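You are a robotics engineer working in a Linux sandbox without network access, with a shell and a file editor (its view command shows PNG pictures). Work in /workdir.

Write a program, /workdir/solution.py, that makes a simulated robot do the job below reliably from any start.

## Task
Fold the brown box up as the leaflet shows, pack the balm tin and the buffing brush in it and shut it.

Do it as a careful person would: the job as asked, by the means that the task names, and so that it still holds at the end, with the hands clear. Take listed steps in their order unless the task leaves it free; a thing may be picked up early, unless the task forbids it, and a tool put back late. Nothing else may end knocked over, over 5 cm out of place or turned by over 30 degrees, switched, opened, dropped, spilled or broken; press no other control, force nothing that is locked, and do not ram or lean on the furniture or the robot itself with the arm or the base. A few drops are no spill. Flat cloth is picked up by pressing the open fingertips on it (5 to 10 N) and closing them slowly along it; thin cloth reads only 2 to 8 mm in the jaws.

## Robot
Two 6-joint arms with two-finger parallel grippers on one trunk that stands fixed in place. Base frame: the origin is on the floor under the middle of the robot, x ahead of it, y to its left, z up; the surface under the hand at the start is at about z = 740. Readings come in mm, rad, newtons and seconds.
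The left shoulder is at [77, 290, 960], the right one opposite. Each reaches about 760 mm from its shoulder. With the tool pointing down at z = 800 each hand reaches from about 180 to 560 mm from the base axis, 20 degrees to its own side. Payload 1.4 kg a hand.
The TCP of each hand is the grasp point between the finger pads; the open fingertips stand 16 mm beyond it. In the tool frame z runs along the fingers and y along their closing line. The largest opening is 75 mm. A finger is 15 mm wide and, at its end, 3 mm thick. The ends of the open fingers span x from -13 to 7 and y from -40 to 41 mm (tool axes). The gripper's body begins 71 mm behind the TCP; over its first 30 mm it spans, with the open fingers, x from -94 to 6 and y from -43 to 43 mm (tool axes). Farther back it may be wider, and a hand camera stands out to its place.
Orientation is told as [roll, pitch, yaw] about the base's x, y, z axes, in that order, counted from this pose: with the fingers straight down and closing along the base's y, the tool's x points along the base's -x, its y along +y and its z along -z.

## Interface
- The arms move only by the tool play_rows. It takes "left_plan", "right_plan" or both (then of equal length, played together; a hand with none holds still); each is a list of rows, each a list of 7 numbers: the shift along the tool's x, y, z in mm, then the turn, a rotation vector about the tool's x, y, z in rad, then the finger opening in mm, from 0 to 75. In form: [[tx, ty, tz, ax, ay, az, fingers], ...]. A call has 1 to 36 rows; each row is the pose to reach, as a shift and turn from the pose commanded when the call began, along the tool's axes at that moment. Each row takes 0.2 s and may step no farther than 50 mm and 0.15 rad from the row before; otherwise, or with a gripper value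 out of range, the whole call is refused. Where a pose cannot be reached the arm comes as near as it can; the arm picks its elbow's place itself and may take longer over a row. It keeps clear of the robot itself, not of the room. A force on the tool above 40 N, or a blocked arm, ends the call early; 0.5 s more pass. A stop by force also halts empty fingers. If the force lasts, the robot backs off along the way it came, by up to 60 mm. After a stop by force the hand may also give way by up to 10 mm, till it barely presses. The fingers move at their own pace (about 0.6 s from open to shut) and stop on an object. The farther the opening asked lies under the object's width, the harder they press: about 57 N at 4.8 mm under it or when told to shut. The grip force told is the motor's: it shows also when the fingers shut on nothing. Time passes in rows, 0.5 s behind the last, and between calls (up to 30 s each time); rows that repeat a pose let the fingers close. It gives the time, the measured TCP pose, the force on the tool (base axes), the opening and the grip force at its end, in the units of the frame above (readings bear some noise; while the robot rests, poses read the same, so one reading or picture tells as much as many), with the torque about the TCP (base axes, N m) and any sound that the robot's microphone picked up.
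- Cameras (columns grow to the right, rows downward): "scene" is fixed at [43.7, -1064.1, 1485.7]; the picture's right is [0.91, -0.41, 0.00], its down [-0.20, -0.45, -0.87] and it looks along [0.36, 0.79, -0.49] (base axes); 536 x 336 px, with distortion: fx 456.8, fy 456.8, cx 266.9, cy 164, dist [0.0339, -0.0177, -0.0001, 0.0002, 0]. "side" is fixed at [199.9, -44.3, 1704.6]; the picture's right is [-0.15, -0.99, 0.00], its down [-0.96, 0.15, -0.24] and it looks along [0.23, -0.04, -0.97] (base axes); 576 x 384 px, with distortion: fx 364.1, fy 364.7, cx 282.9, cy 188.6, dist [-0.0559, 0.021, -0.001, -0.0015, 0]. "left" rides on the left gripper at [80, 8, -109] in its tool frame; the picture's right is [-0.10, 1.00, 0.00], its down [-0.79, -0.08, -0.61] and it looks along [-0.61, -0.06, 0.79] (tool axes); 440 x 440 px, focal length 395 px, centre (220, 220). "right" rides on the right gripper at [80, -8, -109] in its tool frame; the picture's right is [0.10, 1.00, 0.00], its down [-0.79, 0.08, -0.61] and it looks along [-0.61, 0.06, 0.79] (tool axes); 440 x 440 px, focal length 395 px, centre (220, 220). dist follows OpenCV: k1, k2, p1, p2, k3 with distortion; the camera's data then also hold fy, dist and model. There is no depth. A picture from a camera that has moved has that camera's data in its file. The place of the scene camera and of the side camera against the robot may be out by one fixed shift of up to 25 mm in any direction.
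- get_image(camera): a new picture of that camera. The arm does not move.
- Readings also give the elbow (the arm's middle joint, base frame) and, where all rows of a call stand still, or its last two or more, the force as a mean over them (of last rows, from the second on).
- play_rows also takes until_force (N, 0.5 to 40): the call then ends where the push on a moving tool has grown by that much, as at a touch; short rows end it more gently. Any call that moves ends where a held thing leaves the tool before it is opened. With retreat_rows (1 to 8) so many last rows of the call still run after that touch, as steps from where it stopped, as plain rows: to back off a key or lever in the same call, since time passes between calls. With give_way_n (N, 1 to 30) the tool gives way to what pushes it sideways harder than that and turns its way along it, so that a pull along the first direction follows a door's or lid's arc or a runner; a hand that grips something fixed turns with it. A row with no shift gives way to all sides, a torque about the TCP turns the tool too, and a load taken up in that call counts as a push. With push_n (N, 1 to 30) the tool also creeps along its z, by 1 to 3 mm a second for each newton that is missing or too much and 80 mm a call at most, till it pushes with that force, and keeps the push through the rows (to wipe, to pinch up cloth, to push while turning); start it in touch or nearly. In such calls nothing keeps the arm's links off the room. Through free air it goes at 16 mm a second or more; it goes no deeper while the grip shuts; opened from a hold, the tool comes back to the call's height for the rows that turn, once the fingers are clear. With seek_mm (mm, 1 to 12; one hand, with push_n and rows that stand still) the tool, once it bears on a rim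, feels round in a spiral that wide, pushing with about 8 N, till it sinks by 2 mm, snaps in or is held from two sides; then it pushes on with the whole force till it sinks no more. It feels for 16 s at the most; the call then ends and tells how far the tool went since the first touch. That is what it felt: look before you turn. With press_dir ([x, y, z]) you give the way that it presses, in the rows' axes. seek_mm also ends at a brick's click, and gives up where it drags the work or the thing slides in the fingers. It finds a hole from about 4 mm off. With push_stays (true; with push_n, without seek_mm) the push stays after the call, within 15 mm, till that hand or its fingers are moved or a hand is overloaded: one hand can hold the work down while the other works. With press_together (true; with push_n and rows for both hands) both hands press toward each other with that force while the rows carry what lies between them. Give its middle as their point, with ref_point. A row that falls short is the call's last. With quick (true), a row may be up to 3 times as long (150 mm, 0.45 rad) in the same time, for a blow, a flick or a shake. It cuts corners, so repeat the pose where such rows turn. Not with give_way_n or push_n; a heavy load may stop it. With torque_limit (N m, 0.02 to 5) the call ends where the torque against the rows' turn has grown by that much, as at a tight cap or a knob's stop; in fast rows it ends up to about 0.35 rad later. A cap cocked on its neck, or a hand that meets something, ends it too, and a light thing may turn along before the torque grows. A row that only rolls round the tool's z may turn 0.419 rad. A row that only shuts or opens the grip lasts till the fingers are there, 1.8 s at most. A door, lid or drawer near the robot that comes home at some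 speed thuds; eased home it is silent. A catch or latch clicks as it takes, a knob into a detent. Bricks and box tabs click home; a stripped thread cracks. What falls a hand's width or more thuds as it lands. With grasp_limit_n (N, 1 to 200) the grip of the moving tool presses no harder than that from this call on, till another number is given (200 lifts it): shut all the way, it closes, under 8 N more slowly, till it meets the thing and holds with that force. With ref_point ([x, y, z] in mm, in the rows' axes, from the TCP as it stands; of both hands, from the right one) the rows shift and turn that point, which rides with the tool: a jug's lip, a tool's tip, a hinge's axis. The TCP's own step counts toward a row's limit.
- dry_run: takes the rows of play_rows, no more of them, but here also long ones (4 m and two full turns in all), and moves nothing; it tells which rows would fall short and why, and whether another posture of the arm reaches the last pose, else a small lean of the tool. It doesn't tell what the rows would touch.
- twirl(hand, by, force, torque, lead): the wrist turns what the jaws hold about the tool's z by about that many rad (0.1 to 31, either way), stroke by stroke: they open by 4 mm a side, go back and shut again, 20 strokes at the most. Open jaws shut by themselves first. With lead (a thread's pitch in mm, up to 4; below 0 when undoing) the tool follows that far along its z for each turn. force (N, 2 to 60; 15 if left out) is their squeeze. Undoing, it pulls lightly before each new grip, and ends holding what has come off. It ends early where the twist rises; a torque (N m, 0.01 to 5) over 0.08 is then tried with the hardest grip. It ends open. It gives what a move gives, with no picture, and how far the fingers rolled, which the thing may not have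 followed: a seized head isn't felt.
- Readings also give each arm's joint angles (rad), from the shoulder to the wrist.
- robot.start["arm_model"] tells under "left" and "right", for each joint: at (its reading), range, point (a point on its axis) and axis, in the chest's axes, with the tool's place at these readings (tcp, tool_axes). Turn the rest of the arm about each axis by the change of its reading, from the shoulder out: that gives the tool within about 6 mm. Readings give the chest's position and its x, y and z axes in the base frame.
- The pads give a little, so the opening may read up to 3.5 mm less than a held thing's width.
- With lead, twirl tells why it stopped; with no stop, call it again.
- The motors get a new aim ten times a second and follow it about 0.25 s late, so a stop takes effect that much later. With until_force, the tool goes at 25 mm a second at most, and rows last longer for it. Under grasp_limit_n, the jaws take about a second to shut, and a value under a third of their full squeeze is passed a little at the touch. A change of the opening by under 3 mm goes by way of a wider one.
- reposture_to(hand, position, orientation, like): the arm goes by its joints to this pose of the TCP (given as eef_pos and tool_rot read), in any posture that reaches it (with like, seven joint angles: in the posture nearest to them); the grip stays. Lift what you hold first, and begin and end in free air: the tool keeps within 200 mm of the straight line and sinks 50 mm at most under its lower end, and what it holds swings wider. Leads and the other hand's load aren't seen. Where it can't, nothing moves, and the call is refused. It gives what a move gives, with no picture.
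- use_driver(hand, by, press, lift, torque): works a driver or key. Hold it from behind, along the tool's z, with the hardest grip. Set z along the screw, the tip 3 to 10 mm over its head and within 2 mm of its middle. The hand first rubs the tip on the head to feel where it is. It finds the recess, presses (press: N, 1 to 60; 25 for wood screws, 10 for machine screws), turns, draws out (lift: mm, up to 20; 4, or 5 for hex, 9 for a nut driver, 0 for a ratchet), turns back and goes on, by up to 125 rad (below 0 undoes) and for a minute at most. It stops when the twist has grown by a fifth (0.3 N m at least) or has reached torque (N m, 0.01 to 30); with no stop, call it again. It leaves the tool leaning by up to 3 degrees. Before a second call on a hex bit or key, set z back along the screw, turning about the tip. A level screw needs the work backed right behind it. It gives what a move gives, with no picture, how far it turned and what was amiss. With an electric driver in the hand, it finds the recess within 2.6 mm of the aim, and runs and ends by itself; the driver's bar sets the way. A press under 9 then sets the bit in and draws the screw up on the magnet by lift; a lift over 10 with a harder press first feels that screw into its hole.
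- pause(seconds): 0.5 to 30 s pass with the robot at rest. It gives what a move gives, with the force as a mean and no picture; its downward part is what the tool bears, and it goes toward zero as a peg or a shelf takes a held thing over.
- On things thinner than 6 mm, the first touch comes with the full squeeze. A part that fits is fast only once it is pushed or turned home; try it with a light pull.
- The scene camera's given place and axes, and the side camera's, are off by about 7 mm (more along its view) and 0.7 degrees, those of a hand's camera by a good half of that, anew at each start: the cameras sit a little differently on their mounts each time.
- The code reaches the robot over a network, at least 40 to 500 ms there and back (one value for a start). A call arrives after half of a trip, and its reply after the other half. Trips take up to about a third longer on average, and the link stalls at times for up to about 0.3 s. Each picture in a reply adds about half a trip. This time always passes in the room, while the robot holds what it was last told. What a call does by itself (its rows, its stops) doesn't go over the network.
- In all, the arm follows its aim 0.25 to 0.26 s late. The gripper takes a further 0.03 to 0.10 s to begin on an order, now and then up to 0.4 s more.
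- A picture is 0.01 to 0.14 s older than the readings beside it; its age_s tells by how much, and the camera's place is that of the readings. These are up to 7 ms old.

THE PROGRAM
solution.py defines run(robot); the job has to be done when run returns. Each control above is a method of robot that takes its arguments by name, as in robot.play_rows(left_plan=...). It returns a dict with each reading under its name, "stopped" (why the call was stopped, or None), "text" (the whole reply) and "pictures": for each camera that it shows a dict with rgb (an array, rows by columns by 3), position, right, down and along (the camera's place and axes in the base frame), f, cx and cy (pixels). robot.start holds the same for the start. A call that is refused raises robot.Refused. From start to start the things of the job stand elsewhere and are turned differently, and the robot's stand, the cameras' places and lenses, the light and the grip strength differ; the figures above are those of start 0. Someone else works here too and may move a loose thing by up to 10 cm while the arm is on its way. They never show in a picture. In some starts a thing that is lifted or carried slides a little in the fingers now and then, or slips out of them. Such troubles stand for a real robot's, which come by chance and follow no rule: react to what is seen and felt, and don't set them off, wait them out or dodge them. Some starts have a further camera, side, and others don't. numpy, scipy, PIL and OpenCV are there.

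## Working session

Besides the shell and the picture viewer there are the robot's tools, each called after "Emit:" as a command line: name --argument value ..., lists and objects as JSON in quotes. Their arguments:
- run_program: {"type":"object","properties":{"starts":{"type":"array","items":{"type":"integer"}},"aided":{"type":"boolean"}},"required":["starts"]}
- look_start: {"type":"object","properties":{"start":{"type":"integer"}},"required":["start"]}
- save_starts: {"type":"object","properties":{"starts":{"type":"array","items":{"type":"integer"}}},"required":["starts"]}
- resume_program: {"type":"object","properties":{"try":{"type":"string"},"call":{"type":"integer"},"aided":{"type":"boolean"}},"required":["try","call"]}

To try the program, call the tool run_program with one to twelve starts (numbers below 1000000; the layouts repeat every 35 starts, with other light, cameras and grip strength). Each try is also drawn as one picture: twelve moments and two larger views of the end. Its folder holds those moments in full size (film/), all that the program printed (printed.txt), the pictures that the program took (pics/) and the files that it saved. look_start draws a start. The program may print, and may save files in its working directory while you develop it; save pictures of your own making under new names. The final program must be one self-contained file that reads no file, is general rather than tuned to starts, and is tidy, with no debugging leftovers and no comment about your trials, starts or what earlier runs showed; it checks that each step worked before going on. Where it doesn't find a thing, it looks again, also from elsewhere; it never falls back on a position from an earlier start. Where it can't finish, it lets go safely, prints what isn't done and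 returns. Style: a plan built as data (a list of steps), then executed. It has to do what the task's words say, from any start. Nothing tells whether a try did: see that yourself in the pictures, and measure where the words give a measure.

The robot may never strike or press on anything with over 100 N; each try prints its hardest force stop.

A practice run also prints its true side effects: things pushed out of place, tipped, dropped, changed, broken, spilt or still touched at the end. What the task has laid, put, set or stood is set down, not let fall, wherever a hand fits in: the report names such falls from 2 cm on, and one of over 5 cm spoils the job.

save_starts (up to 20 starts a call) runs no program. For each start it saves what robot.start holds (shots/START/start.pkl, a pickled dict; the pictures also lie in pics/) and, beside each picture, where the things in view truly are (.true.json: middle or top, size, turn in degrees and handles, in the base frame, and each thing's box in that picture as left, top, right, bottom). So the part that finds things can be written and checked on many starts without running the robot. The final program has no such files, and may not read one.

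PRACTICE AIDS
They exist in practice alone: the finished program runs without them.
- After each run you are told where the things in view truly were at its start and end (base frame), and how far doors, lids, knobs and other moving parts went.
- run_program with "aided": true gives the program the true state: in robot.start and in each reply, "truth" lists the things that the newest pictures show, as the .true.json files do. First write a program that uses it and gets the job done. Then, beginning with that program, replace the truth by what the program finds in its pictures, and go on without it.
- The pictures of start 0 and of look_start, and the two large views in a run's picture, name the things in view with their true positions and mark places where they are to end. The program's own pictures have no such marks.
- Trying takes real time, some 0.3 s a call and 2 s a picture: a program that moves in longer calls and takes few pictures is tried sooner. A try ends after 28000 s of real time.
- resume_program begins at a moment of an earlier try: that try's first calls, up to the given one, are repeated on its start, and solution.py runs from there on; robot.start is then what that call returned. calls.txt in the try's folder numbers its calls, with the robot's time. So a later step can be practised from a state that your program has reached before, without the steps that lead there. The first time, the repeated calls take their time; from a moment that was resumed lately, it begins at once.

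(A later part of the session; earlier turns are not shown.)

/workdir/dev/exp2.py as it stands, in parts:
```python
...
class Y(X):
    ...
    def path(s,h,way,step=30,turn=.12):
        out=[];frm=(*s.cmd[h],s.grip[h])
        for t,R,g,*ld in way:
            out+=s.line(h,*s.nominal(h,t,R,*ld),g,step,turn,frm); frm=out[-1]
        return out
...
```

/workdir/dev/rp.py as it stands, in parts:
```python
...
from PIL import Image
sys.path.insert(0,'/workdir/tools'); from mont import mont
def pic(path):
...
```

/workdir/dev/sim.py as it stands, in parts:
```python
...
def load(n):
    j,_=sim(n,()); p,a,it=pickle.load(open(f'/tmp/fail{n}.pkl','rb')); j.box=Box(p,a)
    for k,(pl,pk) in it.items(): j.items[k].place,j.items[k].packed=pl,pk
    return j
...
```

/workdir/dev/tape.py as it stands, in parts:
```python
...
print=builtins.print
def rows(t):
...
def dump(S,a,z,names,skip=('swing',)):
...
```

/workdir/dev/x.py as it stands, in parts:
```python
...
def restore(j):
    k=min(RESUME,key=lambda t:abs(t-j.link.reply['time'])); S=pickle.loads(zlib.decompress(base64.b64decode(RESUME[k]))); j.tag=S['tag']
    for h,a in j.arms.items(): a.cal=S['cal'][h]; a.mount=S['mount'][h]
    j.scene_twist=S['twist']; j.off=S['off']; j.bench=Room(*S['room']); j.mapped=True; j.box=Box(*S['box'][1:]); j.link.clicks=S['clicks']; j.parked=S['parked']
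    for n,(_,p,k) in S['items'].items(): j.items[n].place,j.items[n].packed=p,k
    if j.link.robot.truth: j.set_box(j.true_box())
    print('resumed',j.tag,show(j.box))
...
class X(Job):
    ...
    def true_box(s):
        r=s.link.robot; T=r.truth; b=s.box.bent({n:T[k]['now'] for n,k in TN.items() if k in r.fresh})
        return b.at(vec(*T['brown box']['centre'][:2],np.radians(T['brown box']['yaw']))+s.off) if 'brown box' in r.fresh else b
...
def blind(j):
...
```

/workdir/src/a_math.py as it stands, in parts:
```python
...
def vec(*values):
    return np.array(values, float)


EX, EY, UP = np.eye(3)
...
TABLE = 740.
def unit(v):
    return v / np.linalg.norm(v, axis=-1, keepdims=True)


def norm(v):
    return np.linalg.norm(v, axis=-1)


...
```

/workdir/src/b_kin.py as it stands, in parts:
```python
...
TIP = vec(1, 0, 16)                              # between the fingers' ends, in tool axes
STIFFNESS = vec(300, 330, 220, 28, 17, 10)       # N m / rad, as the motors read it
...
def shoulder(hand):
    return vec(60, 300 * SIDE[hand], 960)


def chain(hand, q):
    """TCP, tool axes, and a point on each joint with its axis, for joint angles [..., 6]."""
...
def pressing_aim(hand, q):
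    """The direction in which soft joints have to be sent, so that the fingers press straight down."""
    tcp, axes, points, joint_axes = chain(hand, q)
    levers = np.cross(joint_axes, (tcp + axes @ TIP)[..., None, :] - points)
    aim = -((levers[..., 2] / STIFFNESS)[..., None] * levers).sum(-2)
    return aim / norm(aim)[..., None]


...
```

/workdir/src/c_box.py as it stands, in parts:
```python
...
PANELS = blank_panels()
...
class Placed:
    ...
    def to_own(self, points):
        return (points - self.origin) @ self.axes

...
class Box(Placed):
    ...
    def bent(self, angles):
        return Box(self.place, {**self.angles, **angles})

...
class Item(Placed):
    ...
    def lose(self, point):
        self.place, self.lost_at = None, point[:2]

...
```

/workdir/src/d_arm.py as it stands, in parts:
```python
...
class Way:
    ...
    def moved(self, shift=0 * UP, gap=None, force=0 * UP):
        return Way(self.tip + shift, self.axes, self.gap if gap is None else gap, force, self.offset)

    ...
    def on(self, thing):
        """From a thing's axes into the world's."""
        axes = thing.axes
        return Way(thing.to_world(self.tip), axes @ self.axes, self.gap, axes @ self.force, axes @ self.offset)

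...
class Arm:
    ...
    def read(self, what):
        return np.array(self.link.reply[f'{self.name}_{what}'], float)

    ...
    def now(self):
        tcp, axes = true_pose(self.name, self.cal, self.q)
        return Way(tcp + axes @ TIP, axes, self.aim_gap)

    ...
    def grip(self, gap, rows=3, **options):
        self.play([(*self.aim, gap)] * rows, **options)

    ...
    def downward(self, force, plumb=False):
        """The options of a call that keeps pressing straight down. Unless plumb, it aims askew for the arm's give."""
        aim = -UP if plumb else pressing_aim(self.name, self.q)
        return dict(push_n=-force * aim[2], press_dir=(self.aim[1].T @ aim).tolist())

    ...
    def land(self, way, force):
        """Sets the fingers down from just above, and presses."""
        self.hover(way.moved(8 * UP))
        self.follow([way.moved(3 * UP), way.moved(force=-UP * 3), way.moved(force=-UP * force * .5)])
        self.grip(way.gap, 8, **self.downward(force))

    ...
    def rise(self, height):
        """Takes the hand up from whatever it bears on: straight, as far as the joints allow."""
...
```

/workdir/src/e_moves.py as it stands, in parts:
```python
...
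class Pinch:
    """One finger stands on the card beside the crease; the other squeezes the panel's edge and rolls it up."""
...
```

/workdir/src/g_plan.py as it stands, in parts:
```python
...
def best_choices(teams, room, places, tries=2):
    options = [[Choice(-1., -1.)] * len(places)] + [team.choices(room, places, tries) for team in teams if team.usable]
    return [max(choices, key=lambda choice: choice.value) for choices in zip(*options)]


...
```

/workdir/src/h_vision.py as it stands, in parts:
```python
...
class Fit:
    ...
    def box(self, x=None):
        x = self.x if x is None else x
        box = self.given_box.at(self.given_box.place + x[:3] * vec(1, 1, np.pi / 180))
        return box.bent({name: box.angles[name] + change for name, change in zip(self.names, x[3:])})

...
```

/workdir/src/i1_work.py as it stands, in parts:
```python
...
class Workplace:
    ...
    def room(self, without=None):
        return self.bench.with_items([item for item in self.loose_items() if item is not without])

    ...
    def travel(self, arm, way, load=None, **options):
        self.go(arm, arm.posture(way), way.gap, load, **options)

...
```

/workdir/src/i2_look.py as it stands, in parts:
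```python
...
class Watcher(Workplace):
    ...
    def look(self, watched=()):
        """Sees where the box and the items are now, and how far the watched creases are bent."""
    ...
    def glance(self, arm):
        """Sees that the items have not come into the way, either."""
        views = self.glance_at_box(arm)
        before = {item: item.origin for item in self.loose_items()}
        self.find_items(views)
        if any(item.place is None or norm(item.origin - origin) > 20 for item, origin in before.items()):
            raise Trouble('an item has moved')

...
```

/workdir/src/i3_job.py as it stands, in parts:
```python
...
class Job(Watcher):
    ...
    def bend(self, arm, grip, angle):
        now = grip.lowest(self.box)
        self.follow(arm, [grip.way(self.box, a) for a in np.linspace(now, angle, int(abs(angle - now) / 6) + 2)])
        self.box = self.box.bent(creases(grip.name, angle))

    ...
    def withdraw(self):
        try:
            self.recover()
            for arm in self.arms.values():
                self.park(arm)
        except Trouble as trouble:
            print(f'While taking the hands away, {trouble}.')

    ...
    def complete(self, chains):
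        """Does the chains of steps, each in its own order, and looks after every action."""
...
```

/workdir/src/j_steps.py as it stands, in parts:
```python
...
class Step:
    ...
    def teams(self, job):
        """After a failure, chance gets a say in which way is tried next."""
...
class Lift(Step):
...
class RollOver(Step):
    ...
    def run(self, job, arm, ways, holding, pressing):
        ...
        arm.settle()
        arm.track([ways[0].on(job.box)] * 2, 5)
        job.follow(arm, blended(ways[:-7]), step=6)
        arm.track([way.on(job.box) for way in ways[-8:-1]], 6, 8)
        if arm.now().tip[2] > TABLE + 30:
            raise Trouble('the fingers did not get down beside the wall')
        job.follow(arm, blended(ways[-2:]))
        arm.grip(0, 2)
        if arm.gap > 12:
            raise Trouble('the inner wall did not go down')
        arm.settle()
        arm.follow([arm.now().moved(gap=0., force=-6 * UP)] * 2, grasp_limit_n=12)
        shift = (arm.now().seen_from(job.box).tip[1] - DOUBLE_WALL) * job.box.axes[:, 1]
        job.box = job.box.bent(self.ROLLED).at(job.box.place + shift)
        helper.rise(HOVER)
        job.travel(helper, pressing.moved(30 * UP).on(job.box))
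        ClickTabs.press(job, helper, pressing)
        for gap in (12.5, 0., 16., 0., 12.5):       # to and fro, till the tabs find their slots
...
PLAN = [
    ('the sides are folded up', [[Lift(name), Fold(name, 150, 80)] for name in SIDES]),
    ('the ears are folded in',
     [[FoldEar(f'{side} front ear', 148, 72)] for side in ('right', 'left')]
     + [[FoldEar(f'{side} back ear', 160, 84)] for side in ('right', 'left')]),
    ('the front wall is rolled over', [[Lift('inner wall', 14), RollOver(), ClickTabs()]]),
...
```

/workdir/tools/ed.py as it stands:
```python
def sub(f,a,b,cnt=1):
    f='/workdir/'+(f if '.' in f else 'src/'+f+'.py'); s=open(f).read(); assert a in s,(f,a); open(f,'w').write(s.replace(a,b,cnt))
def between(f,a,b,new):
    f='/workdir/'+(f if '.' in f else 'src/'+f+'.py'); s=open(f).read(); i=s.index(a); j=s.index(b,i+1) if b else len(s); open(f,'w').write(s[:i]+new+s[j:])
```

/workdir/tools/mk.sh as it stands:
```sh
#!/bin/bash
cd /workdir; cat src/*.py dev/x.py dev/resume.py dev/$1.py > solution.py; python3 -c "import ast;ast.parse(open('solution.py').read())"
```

```bash
cd /workdir && export OMP_NUM_THREADS=1 OPENBLAS_NUM_THREADS=1; cat > /tmp/l4.py <<'E'
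import sys; pat=sys.argv[1]; sys.argv=['x']
exec(open('/workdir/dev/tape.py').read().split("if __name__")[0])
import os
O=[]
for d in sorted(glob.glob(f'/workdir/runs/{pat}*')):
    t=os.path.basename(d)
    try: S=rows(t)
    except Exception as e: continue
    T=S['tape']
    for i,e in enumerate(T[:-3]):
        if e['a'].get('grasp_limit_n')==12 and 'push_n' in e['a'] and e['who'][0]=='grip':
            h=e['hand']; p=T[i-1]; stop=bool(e['r']['stopped']); n=T[i+1]
            name=re.match(r'lift (.*) [LR] ',[l for l in S['log'][:e['log']] if l.startswith('lift')][-1])[1]; out=PANELS[name].outward
            q=p[h][4]; B=p['B']; R=p[h][1]; a=pressing_aim(h,q)@B.axes
            tcp,axes,points,ja=chain(h,q); lev=np.cross(ja,tcp+axes@TIP-points); C=(lev.T/STIFFNESS)@lev/1000; C=B.axes.T@C@B.axes
            y=R[:,1]*np.sign(R[:,1]@out)
            after=[x for x in T[i:i+8] if x['who'][0] in('swing',)]
            O.append(dict(t=t,n=e['n'],name=name,h=h,stop=stop,stop2=bool(n['r']['stopped']) and not stop,dout=a@out,roll=np.degrees(np.arcsin(y[2])),pitch=np.degrees(np.arcsin(R[:,2]@PANELS[name].along)),z=p[h][0][2],Fz=p[h][2][2],Fo=p[h][2]@out,g=e[h][3],mv=B.to_own(e['B'].origin)@out,kz=1/C[2,2],r=norm((tcp-shoulder(h))[:2]),rad=unit((tcp-shoulder(h))*vec(1,1,0))@B.axes@out,flip=np.sign(R[:,1]@out),a0=B.bend(name),a1=after[0]['B'].bend(name) if after else np.nan,dt=e['r']['time']-p['r']['time'],q=q,text=e['r']['text'],F2=e[h][2],pos=(p[h][0]-PANELS[name].hinge)@out))
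pickle.dump(O,open('/tmp/l4.pkl','wb'))
print([o for o in O if o['stop']][-3]['text'][:900])
for o in O:
    if o['t'][:3]=='088' and ('wing' in o['name']): print(o['t'][9:],o['n'],o['name'][0],o['h'][0],'STOP' if o['stop'] else '    ',*[f'{k}{o[k]:.{d}f}' for k,d in(('dout',2),('rad',1),('r',0),('kz',1),('roll',1),('pitch',0),('z',1),('pos',0),('Fz',0),('Fo',0),('g',0),('mv',0),('a0',0),('a1',0),('dt',1))])
E
python3 /tmp/l4.py '08[678]'
```

```text
time: 1320.3
left_eef_pos: [68.8, 552.5, 1019.2]
left_tool_rot: [-0.007, -0.197, 1.534]
left_contact_force: [-0.3, 0.4, -0.3]
left_torque: [-0.01, 0.03, 0.02]
left_finger_gap: 74.8
left_grip_force: 0.2
left_joint angles: [-1.541, -0.077, 0.0, 1.728, 1.295, 1.562, -0.005]
left_elbow: [60.2, 298.4, 1224.1]
right_eef_pos: [395.7, -154.7, 756.5]
right_tool_rot: [-0.016, -0.005, 0.356]
right_contact_force: [2.5, 0.9, 7.5]
right_torque: [-0.07, -0.04, 0.08]
right_finger_gap: 70.0
right_grip_force: 2.2
right_joint angles: [0.408, 0.784, 0.0, 1.665, 0.689, 1.587, 0.052]
right_elbow: [247.9, -217.7, 1144.4]
right joints allow a turn about the tool's z of: [2.094, -2.094]
chest position: [-0.0, -0.0, 960.0]
chest axes: [[1.0, 0.0, 0.0001], [0.0, 1.0, -0.0001], [-0.0001, 0.0001, 1.0]]
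stops so far: 8, the hardest at 40 N
stopped in row 1 (right hand): the force on the tool passed its limit at 40 N 
45 509 r r      dout-0.32 rad0.2 r354 kz2.0 roll-2.3 pitch-1 z-2.3 pos3 Fz23 Fo2 g66 mv3 a01 a122 dt5.8
45 526 l r      dout-0.09 rad0.3 r365 kz1.9 roll-2.2 pitch1 z-2.3 pos8 Fz24 Fo1 g66 mv4 a00 a122 dt5.7
47 427 r r      dout-0.07 rad0.2 r461 kz1.2 roll-2.3 pitch-12 z-2.1 pos8 Fz24 Fo-3 g59 mv3 a00 a116 dt5.8
47 443 r r      dout-0.08 rad0.2 r459 kz1.2 roll-2.2 pitch-12 z-2.3 pos6 Fz25 Fo-1 g57 mv3 a016 a125 dt5.7
47 459 l r      dout-0.09 rad0.2 r465 kz1.2 roll-2.0 pitch12 z-1.2 pos5 Fz25 Fo-0 g57 mv2 a01 a116 dt5.7
47 474 l r      dout-0.08 rad0.2 r468 kz1.2 roll-2.2 pitch13 z-1.2 pos4 Fz25 Fo-3 g55 mv3 a016 a131 dt5.8
48 355 r r      dout0.44 rad-0.9 r376 kz1.0 roll-1.7 pitch-13 z-1.8 pos14 Fz23 Fo-3 g60 mv5 a00 a111 dt5.8
48 370 r r      dout0.43 rad-0.9 r365 kz1.1 roll-1.5 pitch-14 z-1.7 pos11 Fz24 Fo-2 g61 mv5 a011 a126 dt5.8
48 399 l r STOP dout-0.01 rad0.2 r383 kz1.7 roll-2.2 pitch0 z-2.8 pos6 Fz24 Fo0 g72 mv1 a01 a11 dt0.9
48 413 l r STOP dout-0.01 rad0.2 r402 kz1.5 roll-2.2 pitch1 z-3.3 pos8 Fz26 Fo-2 g68 mv3 a01 a11 dt1.2
48 425 l r      dout-0.02 rad0.2 r366 kz1.8 roll-2.4 pitch1 z-2.7 pos9 Fz25 Fo-3 g67 mv4 a01 a123 dt5.8
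49 416 l r      dout-0.44 rad0.9 r276 kz2.4 roll-2.5 pitch0 z-0.2 pos1 Fz27 Fo-2 g68 mv2 a00 a114 dt5.9
49 430 l r      dout-0.46 rad0.9 r284 kz2.3 roll-2.4 pitch1 z-0.2 pos5 Fz26 Fo-3 g64 mv4 a014 a131 dt5.8
49 458 r r STOP dout0.08 rad0.2 r285 kz2.7 roll-2.3 pitch-1 z-0.9 pos7 Fz26 Fo-3 g69 mv2 a01 a11 dt0.9
49 472 r r      dout0.09 rad0.2 r303 kz2.4 roll-2.4 pitch-1 z-1.4 pos5 Fz24 Fo-1 g67 mv3 a01 a121 dt5.9
51 353 r r STOP dout0.10 rad0.1 r270 kz2.5 roll-2.3 pitch-2 z-0.4 pos4 Fz24 Fo-3 g69 mv3 a01 a11 dt1.2
51 367 l r STOP dout-0.29 rad0.5 r301 kz2.8 roll-2.6 pitch-11 z0.6 pos5 Fz28 Fo-4 g66 mv3 a01 a11 dt1.3
51 381 r r STOP dout0.09 rad0.1 r271 kz2.6 roll-2.2 pitch-1 z-0.4 pos5 Fz26 Fo-3 g69 mv3 a01 a11 dt1.2
51 395 l r      dout-0.29 rad0.5 r301 kz2.8 roll-2.5 pitch-11 z1.1 pos4 Fz27 Fo-6 g66 mv3 a01 a123 dt6.0
51 409 r r STOP dout0.09 rad0.1 r271 kz2.6 roll-2.3 pitch-1 z-0.1 pos2 Fz25 Fo-3 g69 mv3 a01 a11 dt1.1
51 422 r r STOP dout0.11 rad0.1 r271 kz2.6 roll-2.4 pitch-1 z0.1 pos6 Fz25 Fo-4 g69 mv3 a01 a11 dt1.1
51 434 r r STOP dout0.08 rad0.1 r272 kz2.6 roll-2.3 pitch-1 z-0.1 pos6 Fz24 Fo-3 g70 mv3 a01 a11 dt1.1
51 446 r r STOP dout0.07 rad0.1 r271 kz2.7 roll-2.3 pitch-1 z-0.6 pos5 Fz27 Fo-2 g72 mv2 a01 a11 dt1.1
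51 458 r r      dout0.05 rad0.1 r275 kz1.4 roll-2.3 pitch-14 z0.5 pos3 Fz25 Fo-3 g66 mv4 a01 a117 dt6.0
51 502 r r STOP dout0.04 rad0.2 r306 kz2.2 roll-2.3 pitch-1 z-1.1 pos2 Fz24 Fo-2 g69 mv2 a017 a117 dt1.1
51 514 r r STOP dout0.06 rad0.2 r306 kz2.2 roll-2.3 pitch-2 z-0.7 pos2 Fz23 Fo-4 g68 mv2 a017 a117 dt1.1
51 526 r r      dout0.06 rad0.2 r326 kz2.0 roll-2.4 pitch-1 z-0.6 pos2 Fz24 Fo-3 g66 mv4 a017 a131 dt6.0
52 448 r r      dout0.45 rad-0.5 r424 kz1.3 roll-1.9 pitch-12 z-0.4 pos12 Fz23 Fo-2 g60 mv5 a01 a118 dt5.8
52 463 l r      dout-0.42 rad0.8 r525 kz0.8 roll-2.3 pitch25 z-0.5 pos3 Fz24 Fo-2 g61 mv3 a01 a16 dt5.8
52 479 l r      dout-0.42 rad0.8 r533 kz0.8 roll-1.9 pitch25 z-0.8 pos4 Fz24 Fo-1 g62 mv4 a06 a121 dt5.7
52 494 r r      dout0.47 rad-0.5 r421 kz1.3 roll-2.0 pitch-12 z0.3 pos9 Fz23 Fo-2 g60 mv4 a018 a130 dt5.8
54 373 l r      dout-0.69 rad1.0 r292 kz2.4 roll-2.8 pitch2 z-0.9 pos2 Fz26 Fo-1 g67 mv3 a00 a116 dt5.9
54 388 l r STOP dout-0.70 rad1.0 r294 kz2.4 roll-2.6 pitch2 z-0.9 pos-2 Fz25 Fo1 g70 mv1 a016 a116 dt1.0
54 403 l r      dout-0.70 rad1.0 r295 kz2.3 roll-2.4 pitch2 z-0.7 pos-3 Fz24 Fo4 g67 mv1 a016 a124 dt5.9
54 434 r r      dout-0.11 rad0.1 r288 kz3.0 roll-2.3 pitch-0 z-0.4 pos3 Fz24 Fo-2 g65 mv3 a01 a119 dt5.9
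54 465 r r      dout-0.14 rad0.2 r298 kz2.8 roll-2.2 pitch0 z-0.3 pos3 Fz21 Fo-1 g66 mv3 a019 a128 dt5.8
56 441 r r      dout-0.38 rad1.0 r474 kz1.0 roll-2.4 pitch-0 z-3.5 pos-2 Fz24 Fo-2 g67 mv3 a00 a14 dt6.2
56 456 r r      dout-0.38 rad1.0 r482 kz1.0 roll-2.8 pitch-0 z-3.8 pos1 Fz24 Fo-2 g64 mv4 a04 a123 dt6.2
56 484 l r      dout0.05 rad0.2 r364 kz1.8 roll-2.2 pitch1 z-1.7 pos10 Fz23 Fo-4 g65 mv3 a01 a123 dt6.2
57 482 r r STOP dout0.77 rad-1.0 r336 kz1.9 roll-2.0 pitch-0 z-0.6 pos9 Fz23 Fo-3 g67 mv2 a01 a11 dt1.1
57 497 r r STOP dout0.77 rad-1.0 r333 kz1.9 roll-2.0 pitch-1 z-0.5 pos12 Fz23 Fo-4 g64 mv4 a01 a11 dt1.3
57 525 l r STOP dout-0.39 rad0.6 r362 kz1.9 roll-2.4 pitch1 z-1.7 pos6 Fz26 Fo-2 g68 mv3 a01 a11 dt1.1
57 538 l r      dout-0.45 rad0.6 r348 kz2.0 roll-2.1 pitch1 z-1.0 pos7 Fz24 Fo1 g66 mv4 a01 a124 dt5.7
57 553 r r      dout0.09 rad-0.0 r296 kz2.8 roll-2.3 pitch-0 z-0.2 pos4 Fz23 Fo-1 g66 mv4 a01 a124 dt5.8
58 523 r l      dout-0.24 rad0.7 r435 kz1.3 roll-2.6 pitch-1 z-3.2 pos2 Fz24 Fo-2 g66 mv3 a01 a120 dt5.8
58 538 l l STOP dout0.22 rad-0.3 r366 kz1.8 roll-2.0 pitch1 z-2.3 pos7 Fz25 Fo-3 g70 mv2 a01 a11 dt1.0
58 552 l l      dout0.20 rad-0.3 r365 kz1.8 roll-1.9 pitch1 z-2.0 pos9 Fz25 Fo0 g60 mv5 a01 a120 dt5.8
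59 494 r r STOP dout-0.08 rad0.2 r368 kz1.8 roll-2.4 pitch-1 z-2.3 pos4 Fz24 Fo-1 g69 mv2 a01 a11 dt1.2
59 506 r r STOP dout-0.08 rad0.2 r371 kz1.8 roll-2.5 pitch-0 z-2.4 pos2 Fz24 Fo-0 g70 mv2 a01 a11 dt1.1
59 519 l r      dout-0.16 rad0.3 r367 kz1.8 roll-2.0 pitch0 z-2.4 pos3 Fz25 Fo0 g68 mv2 a00 a122 dt6.0
59 535 r r STOP dout-0.03 rad0.1 r366 kz1.8 roll-2.4 pitch-0 z-2.2 pos4 Fz24 Fo0 g72 mv1 a01 a11 dt1.0
59 547 r r STOP dout-0.03 rad0.1 r367 kz1.8 roll-2.6 pitch-0 z-2.0 pos5 Fz25 Fo-2 g68 mv3 a01 a11 dt1.3
59 559 r r STOP dout-0.06 rad0.1 r363 kz1.9 roll-2.3 pitch12 z-0.4 pos4 Fz25 Fo-1 g70 mv2 a01 a11 dt1.1
59 572 r r      dout0.00 rad0.1 r351 kz1.3 roll-2.2 pitch-14 z-1.2 pos2 Fz26 Fo-2 g68 mv2 a01 a117 dt6.0
59 588 r r STOP dout-0.02 rad0.1 r364 kz1.8 roll-2.2 pitch-1 z-2.4 pos3 Fz25 Fo-1 g70 mv2 a017 a117 dt1.5
59 601 r r STOP dout0.00 rad0.1 r385 kz1.7 roll-2.4 pitch-0 z-2.9 pos1 Fz24 Fo-0 g69 mv2 a017 a117 dt1.3
59 614 r r STOP dout-0.00 rad0.1 r383 kz1.7 roll-2.3 pitch-1 z-2.5 pos2 Fz26 Fo-1 g69 mv1 a017 a117 dt1.1
59 627 r r      dout-0.01 rad0.1 r382 kz1.7 roll-2.3 pitch-1 z-2.8 pos2 Fz25 Fo-0 g66 mv3 a017 a132 dt5.9
```

```bash
cd /workdir && cat > /tmp/l5.py <<'E'
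import pickle,numpy as np
O=pickle.load(open('/tmp/l4.pkl','rb'))
def rep(l,S):
    if S: print(l,len(S),'stop %.2f'%np.mean([o['stop'] for o in S]),'stop2 %.2f'%np.mean([o['stop2'] for o in S]),'gain %.0f'%np.median([o['a1']-o['a0'] for o in S if not o['stop']] or [0]),'z %.1f'%np.median([o['z'] for o in S]),'mv %.1f'%np.median([o['mv'] for o in S]),'g %.0f'%np.median([o['g'] for o in S if not o['stop']]or [0]))
for n in('side','wing','inner','flap'):
    for a,b in((0,1.2),(1.2,1.6),(1.6,2.2),(2.2,9)):
        for p,q in((0,6),(6,50)):
            rep(f'{n} kz{a}-{b} pitch{p}',[o for o in O if n in o['name'] and a<=o['kz']<b and p<=abs(o['pitch'])<q])
for f in(1,-1): rep(f'wing flip {f}',[o for o in O if 'wing' in o['name'] and o['flip']==f and o['kz']>1.6])
for r in('086','087','088'): rep(r,[o for o in O if 'wing' in o['name'] and o['t'][:3]==r and o['kz']>1.6 and abs(o['pitch'])<6])
E
python3 /tmp/l5.py; sed -n 1,75p src/c_box.py
```

```text
side kz0-1.2 pitch0 18 stop 0.00 stop2 0.00 gain 13 z -3.5 mv 3.1 g 67
side kz0-1.2 pitch6 61 stop 0.00 stop2 0.02 gain 6 z -0.3 mv 4.5 g 60
side kz1.2-1.6 pitch0 20 stop 0.00 stop2 0.05 gain 14 z -3.3 mv 3.0 g 67
side kz1.2-1.6 pitch6 15 stop 0.07 stop2 0.07 gain 13 z -0.4 mv 5.6 g 61
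side kz1.6-2.2 pitch0 13 stop 0.00 stop2 0.15 gain 12 z -1.3 mv 5.4 g 60
side kz1.6-2.2 pitch6 7 stop 0.00 stop2 0.00 gain 13 z -0.5 mv 5.8 g 61
side kz2.2-9 pitch0 32 stop 0.38 stop2 0.09 gain 10 z -0.3 mv 5.6 g 63
side kz2.2-9 pitch6 2 stop 0.00 stop2 1.00 gain 6 z 0.5 mv 4.9 g 63
wing kz0-1.2 pitch0 18 stop 0.00 stop2 0.00 gain 19 z -3.8 mv 2.1 g 66
wing kz0-1.2 pitch6 14 stop 0.00 stop2 0.00 gain 14 z -1.2 mv 3.2 g 60
wing kz1.2-1.6 pitch0 6 stop 0.17 stop2 0.00 gain 21 z -2.7 mv 2.9 g 66
wing kz1.2-1.6 pitch6 8 stop 0.00 stop2 0.00 gain 16 z -0.8 mv 3.8 g 61
wing kz1.6-2.2 pitch0 43 stop 0.35 stop2 0.05 gain 14 z -2.2 mv 3.2 g 65
wing kz1.6-2.2 pitch6 7 stop 1.00 stop2 0.00 gain 0 z -0.2 mv 4.2 g 0
wing kz2.2-9 pitch0 27 stop 0.37 stop2 0.04 gain 11 z -0.7 mv 3.0 g 64
wing kz2.2-9 pitch6 2 stop 0.50 stop2 0.00 gain 22 z 0.8 mv 3.0 g 66
inner kz0-1.2 pitch0 3 stop 0.00 stop2 0.00 gain 3 z -3.2 mv 3.6 g 68
inner kz0-1.2 pitch6 29 stop 0.00 stop2 0.00 gain 4 z -1.7 mv 3.5 g 66
inner kz1.2-1.6 pitch0 22 stop 0.00 stop2 0.00 gain 6 z -3.2 mv 3.2 g 67
inner kz1.2-1.6 pitch6 3 stop 0.00 stop2 0.00 gain 8 z -1.5 mv 3.2 g 63
inner kz1.6-2.2 pitch0 23 stop 0.00 stop2 0.04 gain 11 z -2.8 mv 4.1 g 67
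inner kz1.6-2.2 pitch6 1 stop 0.00 stop2 0.00 gain 19 z 0.8 mv 5.0 g 60
inner kz2.2-9 pitch0 1 stop 0.00 stop2 0.00 gain 13 z -1.1 mv 5.6 g 64
flap kz0-1.2 pitch0 2 stop 0.00 stop2 0.00 gain 20 z -4.4 mv 2.1 g 69
flap kz0-1.2 pitch6 3 stop 0.33 stop2 0.00 gain 18 z -0.0 mv 4.9 g 59
flap kz1.2-1.6 pitch0 5 stop 0.00 stop2 0.00 gain 22 z -3.0 mv 3.1 g 65
flap kz1.6-2.2 pitch0 20 stop 0.05 stop2 0.20 gain 18 z -1.7 mv 5.0 g 62
flap kz1.6-2.2 pitch6 1 stop 0.00 stop2 0.00 gain 17 z -0.7 mv 5.6 g 64
flap kz2.2-9 pitch0 9 stop 0.22 stop2 0.00 gain 12 z -0.2 mv 5.1 g 63
wing flip 1 47 stop 0.45 stop2 0.04 gain 13 z -1.1 mv 3.1 g 64
wing flip -1 32 stop 0.38 stop2 0.03 gain 18 z -0.9 mv 3.8 g 66
086 13 stop 0.08 stop2 0.15 gain 11 z -1.4 mv 4.1 g 62
087 18 stop 0.11 stop2 0.06 gain 13 z -1.5 mv 4.0 g 62
088 39 stop 0.56 stop2 0.00 gain 19 z -1.0 mv 2.8 g 66
# ---------------------------------------------------------------- the box

CARD, BOX_HEIGHT = 3., 46.
DOUBLE_WALL = -68.      # the middle of the front wall, once it is rolled over
LOCKED = 78.            # degrees: only its tabs keep the front wall this upright


class Panel:
    """A panel of the flat blank. In the box's axes x runs across and y towards the lid."""

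    def __init__(self, parent, hinge, outward, outline):
        self.parent = parent
        self.hinge = vec(*hinge, CARD / 2)
        self.outward = vec(*outward, 0)
        self.along = np.cross(self.outward, UP)
        self.outline = np.c_[outline, np.full(len(outline), CARD / 2)]
        x, y = self.outline[:, :2].T
        if x @ np.roll(y, -1) < y @ np.roll(x, -1):
            self.outline = self.outline[::-1]
        self.length = ((self.outline - self.hinge) @ self.outward).max()

    def turned(self, angle):
        c, s = cos_sin(angle)
        out = self.outward
        return np.outer(self.along, self.along) + np.outer(c * out + s * UP, out) + np.outer(c * UP - s * out, UP)


def symmetric(*half):
    return list(half) + [(-x, y) for x, y in half[::-1]]


def blank_panels():
    panels = {
        'base': Panel(None, (0, 0), (0, 1), symmetric((91.5, -71.5), (91.5, 71.5))),
        'front wall': Panel('base', (0, -71.5), (0, -1), symmetric((92.5, -71.5), (93.3, -114.5))),
        'wall top': Panel('front wall', (0, -114.5), (0, -1), symmetric((88.6, -114.5), (88.8, -121.3))),
        'inner wall': Panel('wall top', (0, -121.3), (0, -1), symmetric((88.8, -121.3), (86.1, -162.8))),
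        'back wall': Panel('base', (0, 71.5), (0, 1), symmetric((91.8, 71.5), (91.9, 114.6))),
        'lid': Panel('back wall', (0, 114.6), (0, 1), symmetric((87, 114.6), (87, 247.5))),
        'flap': Panel('lid', (0, 247.5), (0, 1), symmetric((83.3, 247.5), (70.9, 284.1)))}
    for name, s in (('right', 1), ('left', -1)):
        def mirrored(*outline):
            return [(s * x, y) for x, y in outline]
        side = name + ' side'
        panels[side] = Panel('base', (91.5 * s, 0), (s, 0), mirrored((91.5, -68), (135, -68), (135, 68), (91.5, 68)))
        panels[name + ' front ear'] = Panel(side, (114 * s, -68), (0, -1), mirrored(
            (94.8, -68), (94.8, -124.5), (122.8, -124.5), (133, -103.9), (132.8, -68)))
        panels[name + ' back ear'] = Panel(side, (114 * s, 68), (0, 1), mirrored(
            (94.8, 68), (94.8, 119.5), (123.1, 119.5), (133.1, 99), (132.9, 68)))
        panels[name + ' wing'] = Panel('lid', (87 * s, 194), (s, 0), mirrored(
            (87, 120.1), (99.7, 125.5), (111.1, 138.6), (122.6, 159.7), (122.6, 229), (87, 242.5)))
        panels[name + ' tab'] = Panel('inner wall', (50 * s, -162.8), (0, -1), mirrored(
            (33, -162.8), (34, -165.8), (66, -165.8), (67, -162.8)))
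    return panels


PANELS = blank_panels()
CREASES = [name for name in PANELS if name != 'base' and 'tab' not in name]
SIDES, WINGS = ('right side', 'left side'), ('right wing', 'left wing')
FRONT_EARS, BACK_EARS = ('right front ear', 'left front ear'), ('right back ear', 'left back ear')
OUTER_CREASES = [name for name in CREASES if 'ear' not in name]


def inside(outline, points, slack=0.):
    """Which points lie within a convex outline that runs anticlockwise."""
    a = outline[:, :2]
    d = unit(np.roll(a, -1, 0) - a)
    w = points[..., None, :2] - a
    return (d[:, 0] * w[..., 1] - d[:, 1] * w[..., 0] > -slack).all(-1)


def panel_points(panel, spacing):
    """Points spread over a panel and along its rim."""
    low, high = panel.outline.min(0), panel.outline.max(0)
    spread = grid(np.arange(low[0], high[0], spacing), np.arange(low[1], high[1], spacing), [CARD / 2]).reshape(-1, 3)
```

```bash
cd /workdir && diff <(sed -n '/^class Lift/,/^class Fold(/p' runs/087_start38/solution.py) <(sed -n '/^class Lift/,/^class Fold(/p' runs/088_start59/solution.py); diff <(sed -n '/^class Arm/,/^class Link/p' runs/087_start38/solution.py) <(sed -n '/^class Arm/,/^class Link/p' runs/088_start59/solution.py); cat >> /tmp/l5.py <<'E'
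import collections
print('---')
for t in sorted(set(o['t'] for o in O)):
    S=[o for o in O if o['t']==t and o['kz']>1.6]
    if S: print(t,''.join({'s':'s','w':'w','f':'f'}.get(o['name'].split()[-1][0] if 'inner' not in o['name'] else 'i','i').upper() if o['stop'] else {'s':'s','w':'w','f':'f'}.get(o['name'].split()[-1][0] if 'inner' not in o['name'] else 'i','i') for o in S),'dt %.1f'%np.median([o['dt'] for o in S if not o['stop']]or[0]))
E
python3 /tmp/l5.py | sed -n '/---/,$p'
```

```text
10c10
<         return job.box.bend(self.name) >= self.least
---
>         return job.box.bend(self.name) >= self.least + min(4 * job.misses[self.name], 8)
14c14
<         for pitch, flip, along in itertools.product(PITCHES, FLIPS, (0, 20, -20)):
---
>         for pitch, flip, along in itertools.product(PITCHES[:5], FLIPS, (0, 20, -20)):
18,19c18,19
<             moves.append(Move(pinch, keys, abs(pitch) * .014 + abs(along) * .002,
<                               [start.tip + side * 38 * pinch.out for side in (-1, 1)]))
---
>             moves.append(Move(pinch, keys, abs(pitch) * .018 + abs(along) * .002,
>                               [start.tip + side * 38 * pinch.out for side in (-1, 1)], against=pinch.out))
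27c27,28
<         arm.grip(0, 2, grasp_limit_n=12, **arm.downward(HOLD_FORCE))
---
>         plumb = pressing_aim(arm.name, arm.q) @ job.box.axes @ pinch.out > JAM
>         arm.grip(0, 2, grasp_limit_n=12, **arm.downward(HOLD_FORCE - 2 * plumb, plumb))
35c36
<                    grasp_limit_n=18 if begun_at < 8 else 12, **arm.downward(HOLD_FORCE + 2))
---
>                    grasp_limit_n=18 if begun_at < 8 else 12, **arm.downward(HOLD_FORCE + 2 * (not plumb), plumb))
40c41
<         job.box = job.box.bent(creases(self.name, 22))
---
>         job.box = job.box.bent(creases(self.name, max(22, begun_at + 6)))
51,52c51
<         centres, radii, points = arm_balls(self.name, true_angles(self.name, self.cal, self.q), round(self.gap))
<         return np.vstack([centres, np.linspace(points[1], points[2], 6)]), np.r_[radii, [45] * 6]
---
>         return arm_balls(self.name, true_angles(self.name, self.cal, self.q), round(self.gap))[:2]
118,123c117,120
<     def downward(self, force):
<         """The options of a call that keeps pressing straight down. The arm's give makes it aim a little askew."""
<         _, _, points, joint_axes = chain(self.name, self.q)
<         levers = np.cross(joint_axes, self.now().tip - points)
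<         give = unit(-(levers[:, 2] / STIFFNESS) @ levers)
<         return dict(push_n=-force * give[2], press_dir=(self.aim[1].T @ give).tolist())
---
>     def downward(self, force, plumb=False):
>         """The options of a call that keeps pressing straight down. Unless plumb, it aims askew for the arm's give."""
>         aim = -UP if plumb else pressing_aim(self.name, self.q)
>         return dict(push_n=-force * aim[2], press_dir=(self.aim[1].T @ aim).tolist())
---
086_start35 iiwwff dt 5.9
086_start36 ssssi dt 5.9
086_start37 ii dt 5.8
086_start39 ssswwff dt 6.1
086_start41 ssiiWww dt 5.9
086_start44 iwwf dt 5.9
086_start46 ssswww dt 6.1
086_start50 wff dt 5.9
086_start55 siff dt 6.0
086_start61 iiFf dt 5.7
087_start100 SSswwff dt 5.8
087_start38 sswwwww dt 5.9
087_start40 SSSSsWWWWWWWWwwFf dt 5.9
087_start42 sssswff dt 5.9
087_start43 siff dt 5.8
087_start60 iiwwww dt 5.8
087_start64 sswff dt 5.8
087_start68 SSsSSsSSsii dt 5.8
087_start85 wf dt 6.1
088_start45 wwf dt 5.8
088_start48 ssiWwf dt 5.8
088_start49 ssiwwWwf dt 5.8
088_start51 iWWWwWWWWWWwf dt 6.0
088_start52 sss dt 5.8
088_start54 sswWwwwff dt 5.9
088_start56 ssiw dt 6.2
088_start57 sWWWwwFf dt 5.8
088_start58 siiWw dt 5.8
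088_start59 WWwWWWWWWw dt 5.9
088_start62 ssiii dt 6.1
```

```bash
cd /workdir && cat tools/res.py dev/f2.py; grep -n -B2 -A1 "lift right wing" runs/088_start59/log.txt | head -8; cat > /tmp/p4.py <<'E'
import sys; sys.path.insert(0,'/workdir/tools')
from ed import *
sub('j_steps','''        if arm.gap > 12:
''','''        if arm.gap > 12 or arm.now().tip[2] > TABLE + 21:
''')
E
python3 /tmp/p4.py
```

```text
"""res.py try:call ... -> dev/resume.py with the states (the call must be the last of a look)"""
import sys,pickle,zlib,base64
out=[]
for a in sys.argv[1:]:
    t,c=a.split(':'); c=int(c); S=pickle.load(open(f'/workdir/runs/{t}/store.pkl','rb'))
    lines=open(f'/workdir/runs/{t}/calls.txt').read().split('\n'); time=float(lines[c-1].split()[1]); base=len([l for l in lines if l])-max([s[1] for s in S['shots']]+[e['n'] for e in S.get('tape',[])])
    R=[r for r in S['records'] if r['call']+base<c and r['kind']=='look']; r=R[-1]; i=S['records'].index(r) if 0 else [k for k,x in enumerate(S['records']) if x is r][0]
    nxt=S['records'][min(i+1,len(S['records'])-1)]
    items,parked,clicks=r['after'][2:] if 'after' in r else (nxt['items'],r['parked'],0)
    D={k:S[k] for k in('cal','mount','twist','off','room')}; D.update(tag=a,box=r['got'],items=items,parked=set(),clicks=clicks)
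    out.append(f'RESUME[{time}]={base64.b64encode(zlib.compress(pickle.dumps(D),9))!r}\n'); print(a,time,base,r['call'])
open('/workdir/dev/resume.py','w').write(''.join(out))
def main(j,L,R):
    quick(j)
    for title,chains in PLAN: j.complete(chains)
60-slide right right side to [ 604. -190.] 104 goal [ 604. -190.] 104 cost 982 of 1863
61- #49 c485 [ 612. -181.] 105 87 88 | 87 88 89 93 | 88 85 95 | 0 0 | 1 1 0 ck2  
62:lift right wing R 1.0/1.0
63-   glance #50 d[3 0]+1
64-While about to lift the right wing off the table: the right arm stopped (row 1  at 40 N
65- #51 c499 [ 610. -178.] 106 88 88 | 87 88 89 93 | 88 85 95 | 0 0 | 0 0 1 ck2  
66:lift right wing R 1.0/0.9
67-While about to lift the right wing off the table: the right arm stopped (row 1  at 40 N
```

```bash
cd /workdir && python3 tools/res.py 088_start59:486 088_start48:561; sed -n 484,488p runs/088_start59/calls.txt; sed -n 555,562p runs/088_start48/calls.txt; cat > dev/f3.py <<'E'
def main(j,L,R):
    restore(j)
    if '48' in j.tag:
        it=j.items['brush']; it.lose(vec(463,-10)); it.tumbled=True
        for title,chains in PLAN[5:]: j.complete(chains)
        j.withdraw(); return
    blind(j); step=Lift('right wing'); arm=R
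    pinch=Pinch('right wing',0,1,0); c=best_choices(step.teams(j),j.room(),j.box.place[None],8)[0]; pinch=c.move.how; arm=c.arm
    for rep in range(3):
      for force,limit in ((24,12),(19,12),(15,12),(24,7.5),(19,7.5)):
        j.look.__call__ if 0 else j.glance(None); j.box=j.box.bent({'right wing':0})
        start=pinch.start(0)
        try:
            j.travel(arm,start.moved(35*UP).on(j.box)); arm.land(start.on(j.box),force); f0=arm.force; b0=j.true_box()
            arm.grip(0,2,grasp_limit_n=limit,**arm.downward(force)); g=arm.gap; f1=arm.force
            arm.grip(0,5,**arm.downward(24))
            print(force,limit,'F',f0[2],f1[2],arm.force[2],'gap',g,arm.gap,'wing',round(j.true_box().bend('right wing')),'mv',b0.to_own(j.true_box().origin)[:2].round())
        except Trouble as t: print(force,limit,'F',f0[2],'STOP',arm.gap)
        arm.grip(75,grasp_limit_n=200); arm.rise(40)
E
tools/mk.sh f3
```

```text
088_start59:486 1137.4 0 482
088_start48:561 1231.1 0 557
484 1134.1 s get_image
485 1134.5 s get_image
486 1137.4 s play_rows
487 1137.6 s get_image
488 1138.0 s get_image
555 1218.5 s play_rows
556 1220.7 s play_rows
557 1222.5 s play_rows
558 1224.0 s play_rows
559 1224.1 s get_image
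560 1224.3 s get_image
561 1231.1 s play_rows
562 1236.8 s play_rows
```

```bash
cd /workdir && python3 tools/res.py 088_start59:485 088_start48:560 && tools/mk.sh f3
```

```text
088_start59:485 1134.5 0 482
088_start48:560 1224.3 0 557
```

Emit:
resume_program --try "088_start59" --call 485 --aided true

```text
start 59: the program ran to its end; ended at 2365 s after 455 calls; force stops 2, the hardest at 40 N; side effects: none; picture: runs/089_start59/film.png
truly, at the start (base frame, mm): brown box middle [487.0, -137.0, 741.0], turned 158.0 degrees; balm tin middle [466.0, 91.0, 752.0], turned -174.0 degrees; brown box inside top [487.0, -138.0, 743.0], turned 158.0 degrees; buffing brush middle [603.0, 75.0, 754.0], turned -44.0 degrees; brown box right back ear middle [348.0, -179.0, 741.0], turned to 0.0 degrees (shut 90.0, open 0.0); brown box right side middle [383.0, -94.0, 741.0], turned to 0.0 degrees (shut 90.0, open 0.0); brown box right lid wing middle [322.0, -267.0, 741.0], turned to 0.0 degrees (shut 90.0, open 0.0); brown box right front ear middle [419.0, -5.0, 741.0], turned to -0.0 degrees (shut 90.0, open 0.0); brown box back wall middle [452.0, -223.0, 741.0], turned to -0.0 degrees (shut 90.0, open 0.0); brown box lid middle [418.0, -304.0, 741.0], turned to -0.0 degrees (shut 90.0, open 0.0); brown box front wall middle [523.0, -50.0, 741.0], turned to -0.0 degrees (shut 90.0, open 0.0); brown box wall top middle [533.0, -27.0, 741.0], turned to -0.0 degrees (shut 90.0, open 0.0); brown box lid flap middle [386.0, -382.0, 741.0], turned to 0.0 degrees (shut 90.0, open 0.0); brown box inner wall middle [542.0, -5.0, 741.0], turned to 0.0 degrees (shut 90.0, open 0.0); brown box left back ear middle [557.0, -265.0, 741.0], turned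 to 0.0 degrees (shut 90.0, open 0.0); brown box left side middle [592.0, -180.0, 741.0], turned to 0.0 degrees (shut 90.0, open 0.0)
truly, at the end (base frame, mm): brown box middle [456.0, 39.0, 741.0], turned -177.0 degrees; balm tin middle [492.0, 29.0, 755.0], turned -126.0 degrees; brown box inside top [456.0, 37.0, 743.0], turned -177.0 degrees; buffing brush middle [413.0, 16.0, 757.0], turned 94.0 degrees; brown box right side middle [365.0, 35.0, 763.0], turned to 88.9 degrees (shut 90.0, open 0.0); brown box wall top middle [453.0, 107.0, 785.0], turned to 84.0 degrees (shut 90.0, open 0.0); brown box inner wall middle [453.0, 104.0, 764.0], turned to 95.0 degrees (shut 90.0, open 0.0); brown box front wall middle [453.0, 111.0, 763.0], turned to 89.3 degrees (shut 90.0, open 0.0); brown box right back ear middle [392.0, -37.0, 763.0], turned to 79.8 degrees (shut 90.0, open 0.0); brown box left front ear middle [518.0, 110.0, 763.0], turned to 89.5 degrees (shut 90.0, open 0.0); brown box back wall middle [461.0, -54.0, 741.0], turned to 0.0 degrees (shut 90.0, open 0.0); brown box left side middle [548.0, 43.0, 763.0], turned to 88.9 degrees (shut 90.0, open 0.0); brown box left back ear middle [527.0, -25.0, 763.0], turned to 92.6 degrees (shut 90.0, open 0.0); brown box right lid wing middle [362.0, -150.0, 742.0], turned to 0.8 degrees (shut 90.0, open 0.0); brown box lid middle [465.0, -142.0, 741.0], turned to -0.0 degrees (shut 90.0, open 0.0); brown box left lid wing middle [568.0, -140.0, 742.0], turned to 0.8 degrees (shut 90.0, open 0.0)
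truly, parts that move: brown box right back ear turns from 90 (shut) to 0 (open) degrees: 0 at the start, -27.8 to 151.3 on the way, 79.8 at the end; brown box right side turns from 90 (shut) to 0 (open) degrees: 0 at the start, 0 to 147.7 on the way, 88.9 at the end; brown box right lid wing turns from 90 (shut) to 0 (open) degrees: 0 at the start, 0 to 1 on the way, 0.8 at the end; brown box right front ear turns from 90 (shut) to 0 (open) degrees: -0 at the start, -27.6 to 147.8 on the way, 89.5 at the end; brown box back wall turns from 90 (shut) to 0 (open) degrees: -0 at the start, -2.8 to 1.5 on the way, 0 at the end; brown box lid turns from 90 (shut) to 0 (open) degrees: -0 at the start, -0.5 to 2.9 on the way, -0 at the end; brown box front wall turns from 90 (shut) to 0 (open) degrees: -0 at the start, -0.5 to 91.3 on the way, 89.3 at the end; brown box wall top turns from 90 (shut) to 0 (open) degrees: -0 at the start, -0 to 98.2 on the way, 84 at the end
ERR
```

```bash
cd /workdir; cat runs/089*/log.txt
```

```text
resumed 088_start59:485 [ 612. -181.] 105 89 89 | 90 88 88 93 | 88 84 95 | 0 0 | 1 0 0
pack tin R 1.0/0.8
 #0 c29 [ 611. -179.] 106 90 89 | 90 88 88 93 | 89 84 95 | 0 0 | 1 0 0 ck2  
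set the brush left [602.  78.] to [470. -30.]
 #1 c48 [ 611. -181.] 105 90 89 | 90 88 88 93 | 89 84 95 | 0 0 | 1 0 1 ck2  
pack brush R 1.0/0.8
 #2 c67 [ 612. -180.] 105 90 89 | 90 88 88 93 | 90 84 95 | 0 0 | 0 0 1 ck2  
slide right right side to [437.  45.] -175 goal [437.  45.] -175 cost 929 of 3320
 #4 c80 [454.  44.] -176 86 90 | 90 88 88 93 | 90 84 95 | 0 0 | 0 1 1 ck2  
shut lid R 0.8/0.7
 #7 c122 [455.  41.] -176 88 90 | 90 88 88 93 | 90 84 95 | 0 0 | 0 1 2 ck2  
shut lid R 0.8/0.7
 #10 c163 [455.  41.] -176 89 90 | 90 88 88 92 | 89 84 95 | 1 0 | 0 1 1 ck2  
shut lid R 0.8/0.7
   glance #12 d[ 0 -3]+1
 #13 c206 [455.  41.] -177 90 90 | 90 88 88 92 | 89 84 95 | 0 0 | 0 1 1 ck2  
shut lid R 0.8/0.7
 #16 c249 [455.  41.] -177 90 89 | 90 88 88 92 | 90 84 95 | 1 0 | 0 1 0 ck2  
shut lid R 0.8/0.7
   glance #18 d[ 0 -3]+1
 #19 c290 [456.  39.] -177 90 90 | 90 88 88 92 | 89 84 95 | 0 1 | 0 1 1 ck2  
shut lid R 1.0/0.7
 #22 c332 [457.  38.] -177 91 90 | 90 88 88 92 | 89 84 95 | 0 1 | 0 1 1 ck2  ! rbe+9 brush [ 2. 15.]
shut lid R 1.0/0.7
 #25 c373 [456.  40.] -177 91 90 | 90 88 88 92 | 89 84 95 | 1 0 | 0 1 0 ck2  ! rbe+9 brush [ 0. 17.]
shut lid R 1.0/0.7
 #28 c415 [457.  40.] -177 91 90 | 90 88 88 92 | 88 84 95 | 0 1 | 0 1 1 ck2  ! rbe+9 brush [ 1. 16.]
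shut lid R 1.0/0.7
 #31 c455 [457.  38.] -177 91 90 | 90 88 88 92 | 88 84 95 | 0 2 | 1 1 1 ck2  ! rbe+9 brush [ 1. 15.]
Trouble('it did not manage to shut the lid') [('run', 2867), ('main', 2893), ('complete', 2326)] []
end t 2364.5 cpu 44
```

```bash
cd /workdir && sed -i "s/if '48' in j.tag/if 'start48' in j.tag/; s/for rep in range(3)/for rep in range(2)/; s/j.look.__call__ if 0 else j.glance(None)/j.glance(None)/" dev/f3.py && tools/mk.sh f3 && tail -18 solution.py | head -5
```

```text
    restore(j)
    if 'start48' in j.tag:
        it=j.items['brush']; it.lose(vec(463,-10)); it.tumbled=True
        for title,chains in PLAN[5:]: j.complete(chains)
        j.withdraw(); return
```

Emit:
resume_program --try "088_start59" --call 485 --aided true

```text
start 59: the program ran to its end; ended at 1318 s after 98 calls; force stops 2, the hardest at 40 N; side effects: none; picture: runs/090_start59/film.png
truly, at the start (base frame, mm): brown box middle [487.0, -137.0, 741.0], turned 158.0 degrees; balm tin middle [466.0, 91.0, 752.0], turned -174.0 degrees; brown box inside top [487.0, -138.0, 743.0], turned 158.0 degrees; buffing brush middle [603.0, 75.0, 754.0], turned -44.0 degrees; brown box right back ear middle [348.0, -179.0, 741.0], turned to 0.0 degrees (shut 90.0, open 0.0); brown box right side middle [383.0, -94.0, 741.0], turned to 0.0 degrees (shut 90.0, open 0.0); brown box right lid wing middle [322.0, -267.0, 741.0], turned to 0.0 degrees (shut 90.0, open 0.0); brown box right front ear middle [419.0, -5.0, 741.0], turned to -0.0 degrees (shut 90.0, open 0.0); brown box back wall middle [452.0, -223.0, 741.0], turned to -0.0 degrees (shut 90.0, open 0.0); brown box lid middle [418.0, -304.0, 741.0], turned to -0.0 degrees (shut 90.0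, open 0.0); brown box front wall middle [523.0, -50.0, 741.0], turned to -0.0 degrees (shut 90.0, open 0.0); brown box wall top middle [533.0, -27.0, 741.0], turned to -0.0 degrees (shut 90.0, open 0.0); brown box lid flap middle [386.0, -382.0, 741.0], turned to 0.0 degrees (shut 90.0, open 0.0); brown box inner wall middle [542.0, -5.0, 741.0], turned to 0.0 degrees (shut 90.0, open 0.0); brown box left back ear middle [557.0, -265.0, 741.0], turned to 0.0 degrees (shut 90.0, open 0.0); brown box left side middle [592.0, -180.0, 741.0], turned to 0.0 degrees (shut 90.0, open 0.0)
truly, at the end (base frame, mm): brown box middle [608.0, -169.0, 742.0], turned 108.0 degrees; balm tin middle [413.0, -539.0, 752.0], turned 141.0 degrees; brown box inside top [606.0, -170.0, 743.0], turned 108.0 degrees; buffing brush middle [603.0, 75.0, 754.0], turned -44.0 degrees; brown box right lid wing middle [401.0, -127.0, 742.0], turned to 0.8 degrees (shut 90.0, open 0.0); brown box lid middle [435.0, -224.0, 741.0], turned to 0.0 degrees (shut 90.0, open 0.0); brown box right back ear middle [522.0, -126.0, 763.0], turned to 88.5 degrees (shut 90.0, open 0.0); brown box lid flap middle [356.0, -249.0, 742.0], turned to 0.3 degrees (shut 90.0, open 0.0); brown box back wall middle [519.0, -197.0, 742.0], turned to -0.1 degrees (shut 90.0, open 0.0); brown box right side middle [580.0, -81.0, 763.0], turned to 88.7 degrees (shut 90.0, open 0.0); brown box left lid wing middle [464.0, -323.0, 742.0], turned to 0.5 degrees (shut 90.0, open 0.0); brown box left back ear middle [565.0, -254.0, 763.0], turned to 92.7 degrees (shut 90.0, open 0.0); brown box left side middle [636.0, -257.0, 763.0], turned to 88.7 degrees (shut 90.0, open 0.0); brown box inner wall middle [670.0, -149.0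, 764.0], turned to 95.4 degrees (shut 90.0, open 0.0); brown box wall top middle [673.0, -148.0, 785.0], turned to 83.6 degrees (shut 90.0, open 0.0); brown box front wall middle [677.0, -147.0, 763.0], turned to 89.3 degrees (shut 90.0, open 0.0)
truly, parts that move: brown box right back ear turns from 90 (shut) to 0 (open) degrees: 0 at the start, 0 to 88.5 on the way, 88.5 at the end; brown box right side turns from 90 (shut) to 0 (open) degrees: 0 at the start, 0 to 88.7 on the way, 88.7 at the end; brown box right lid wing turns from 90 (shut) to 0 (open) degrees: 0 at the start, 0 to 1.5 on the way, 0.8 at the end; brown box right front ear turns from 90 (shut) to 0 (open) degrees: -0 at the start, -0 to 89.5 on the way, 89.5 at the end; brown box back wall turns from 90 (shut) to 0 (open) degrees: -0 at the start, -0.2 to -0 on the way, -0.1 at the end; brown box lid turns from 90 (shut) to 0 (open) degrees: -0 at the start, -0 to 0.1 on the way, 0 at the end; brown box front wall turns from 90 (shut) to 0 (open) degrees: -0 at the start, -0 to 89.3 on the way, 89.3 at the end; brown box wall top turns from 90 (shut) to 0 (open) degrees: -0 at the start, -0 to 83.6 on the way, 83.6 at the end
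```

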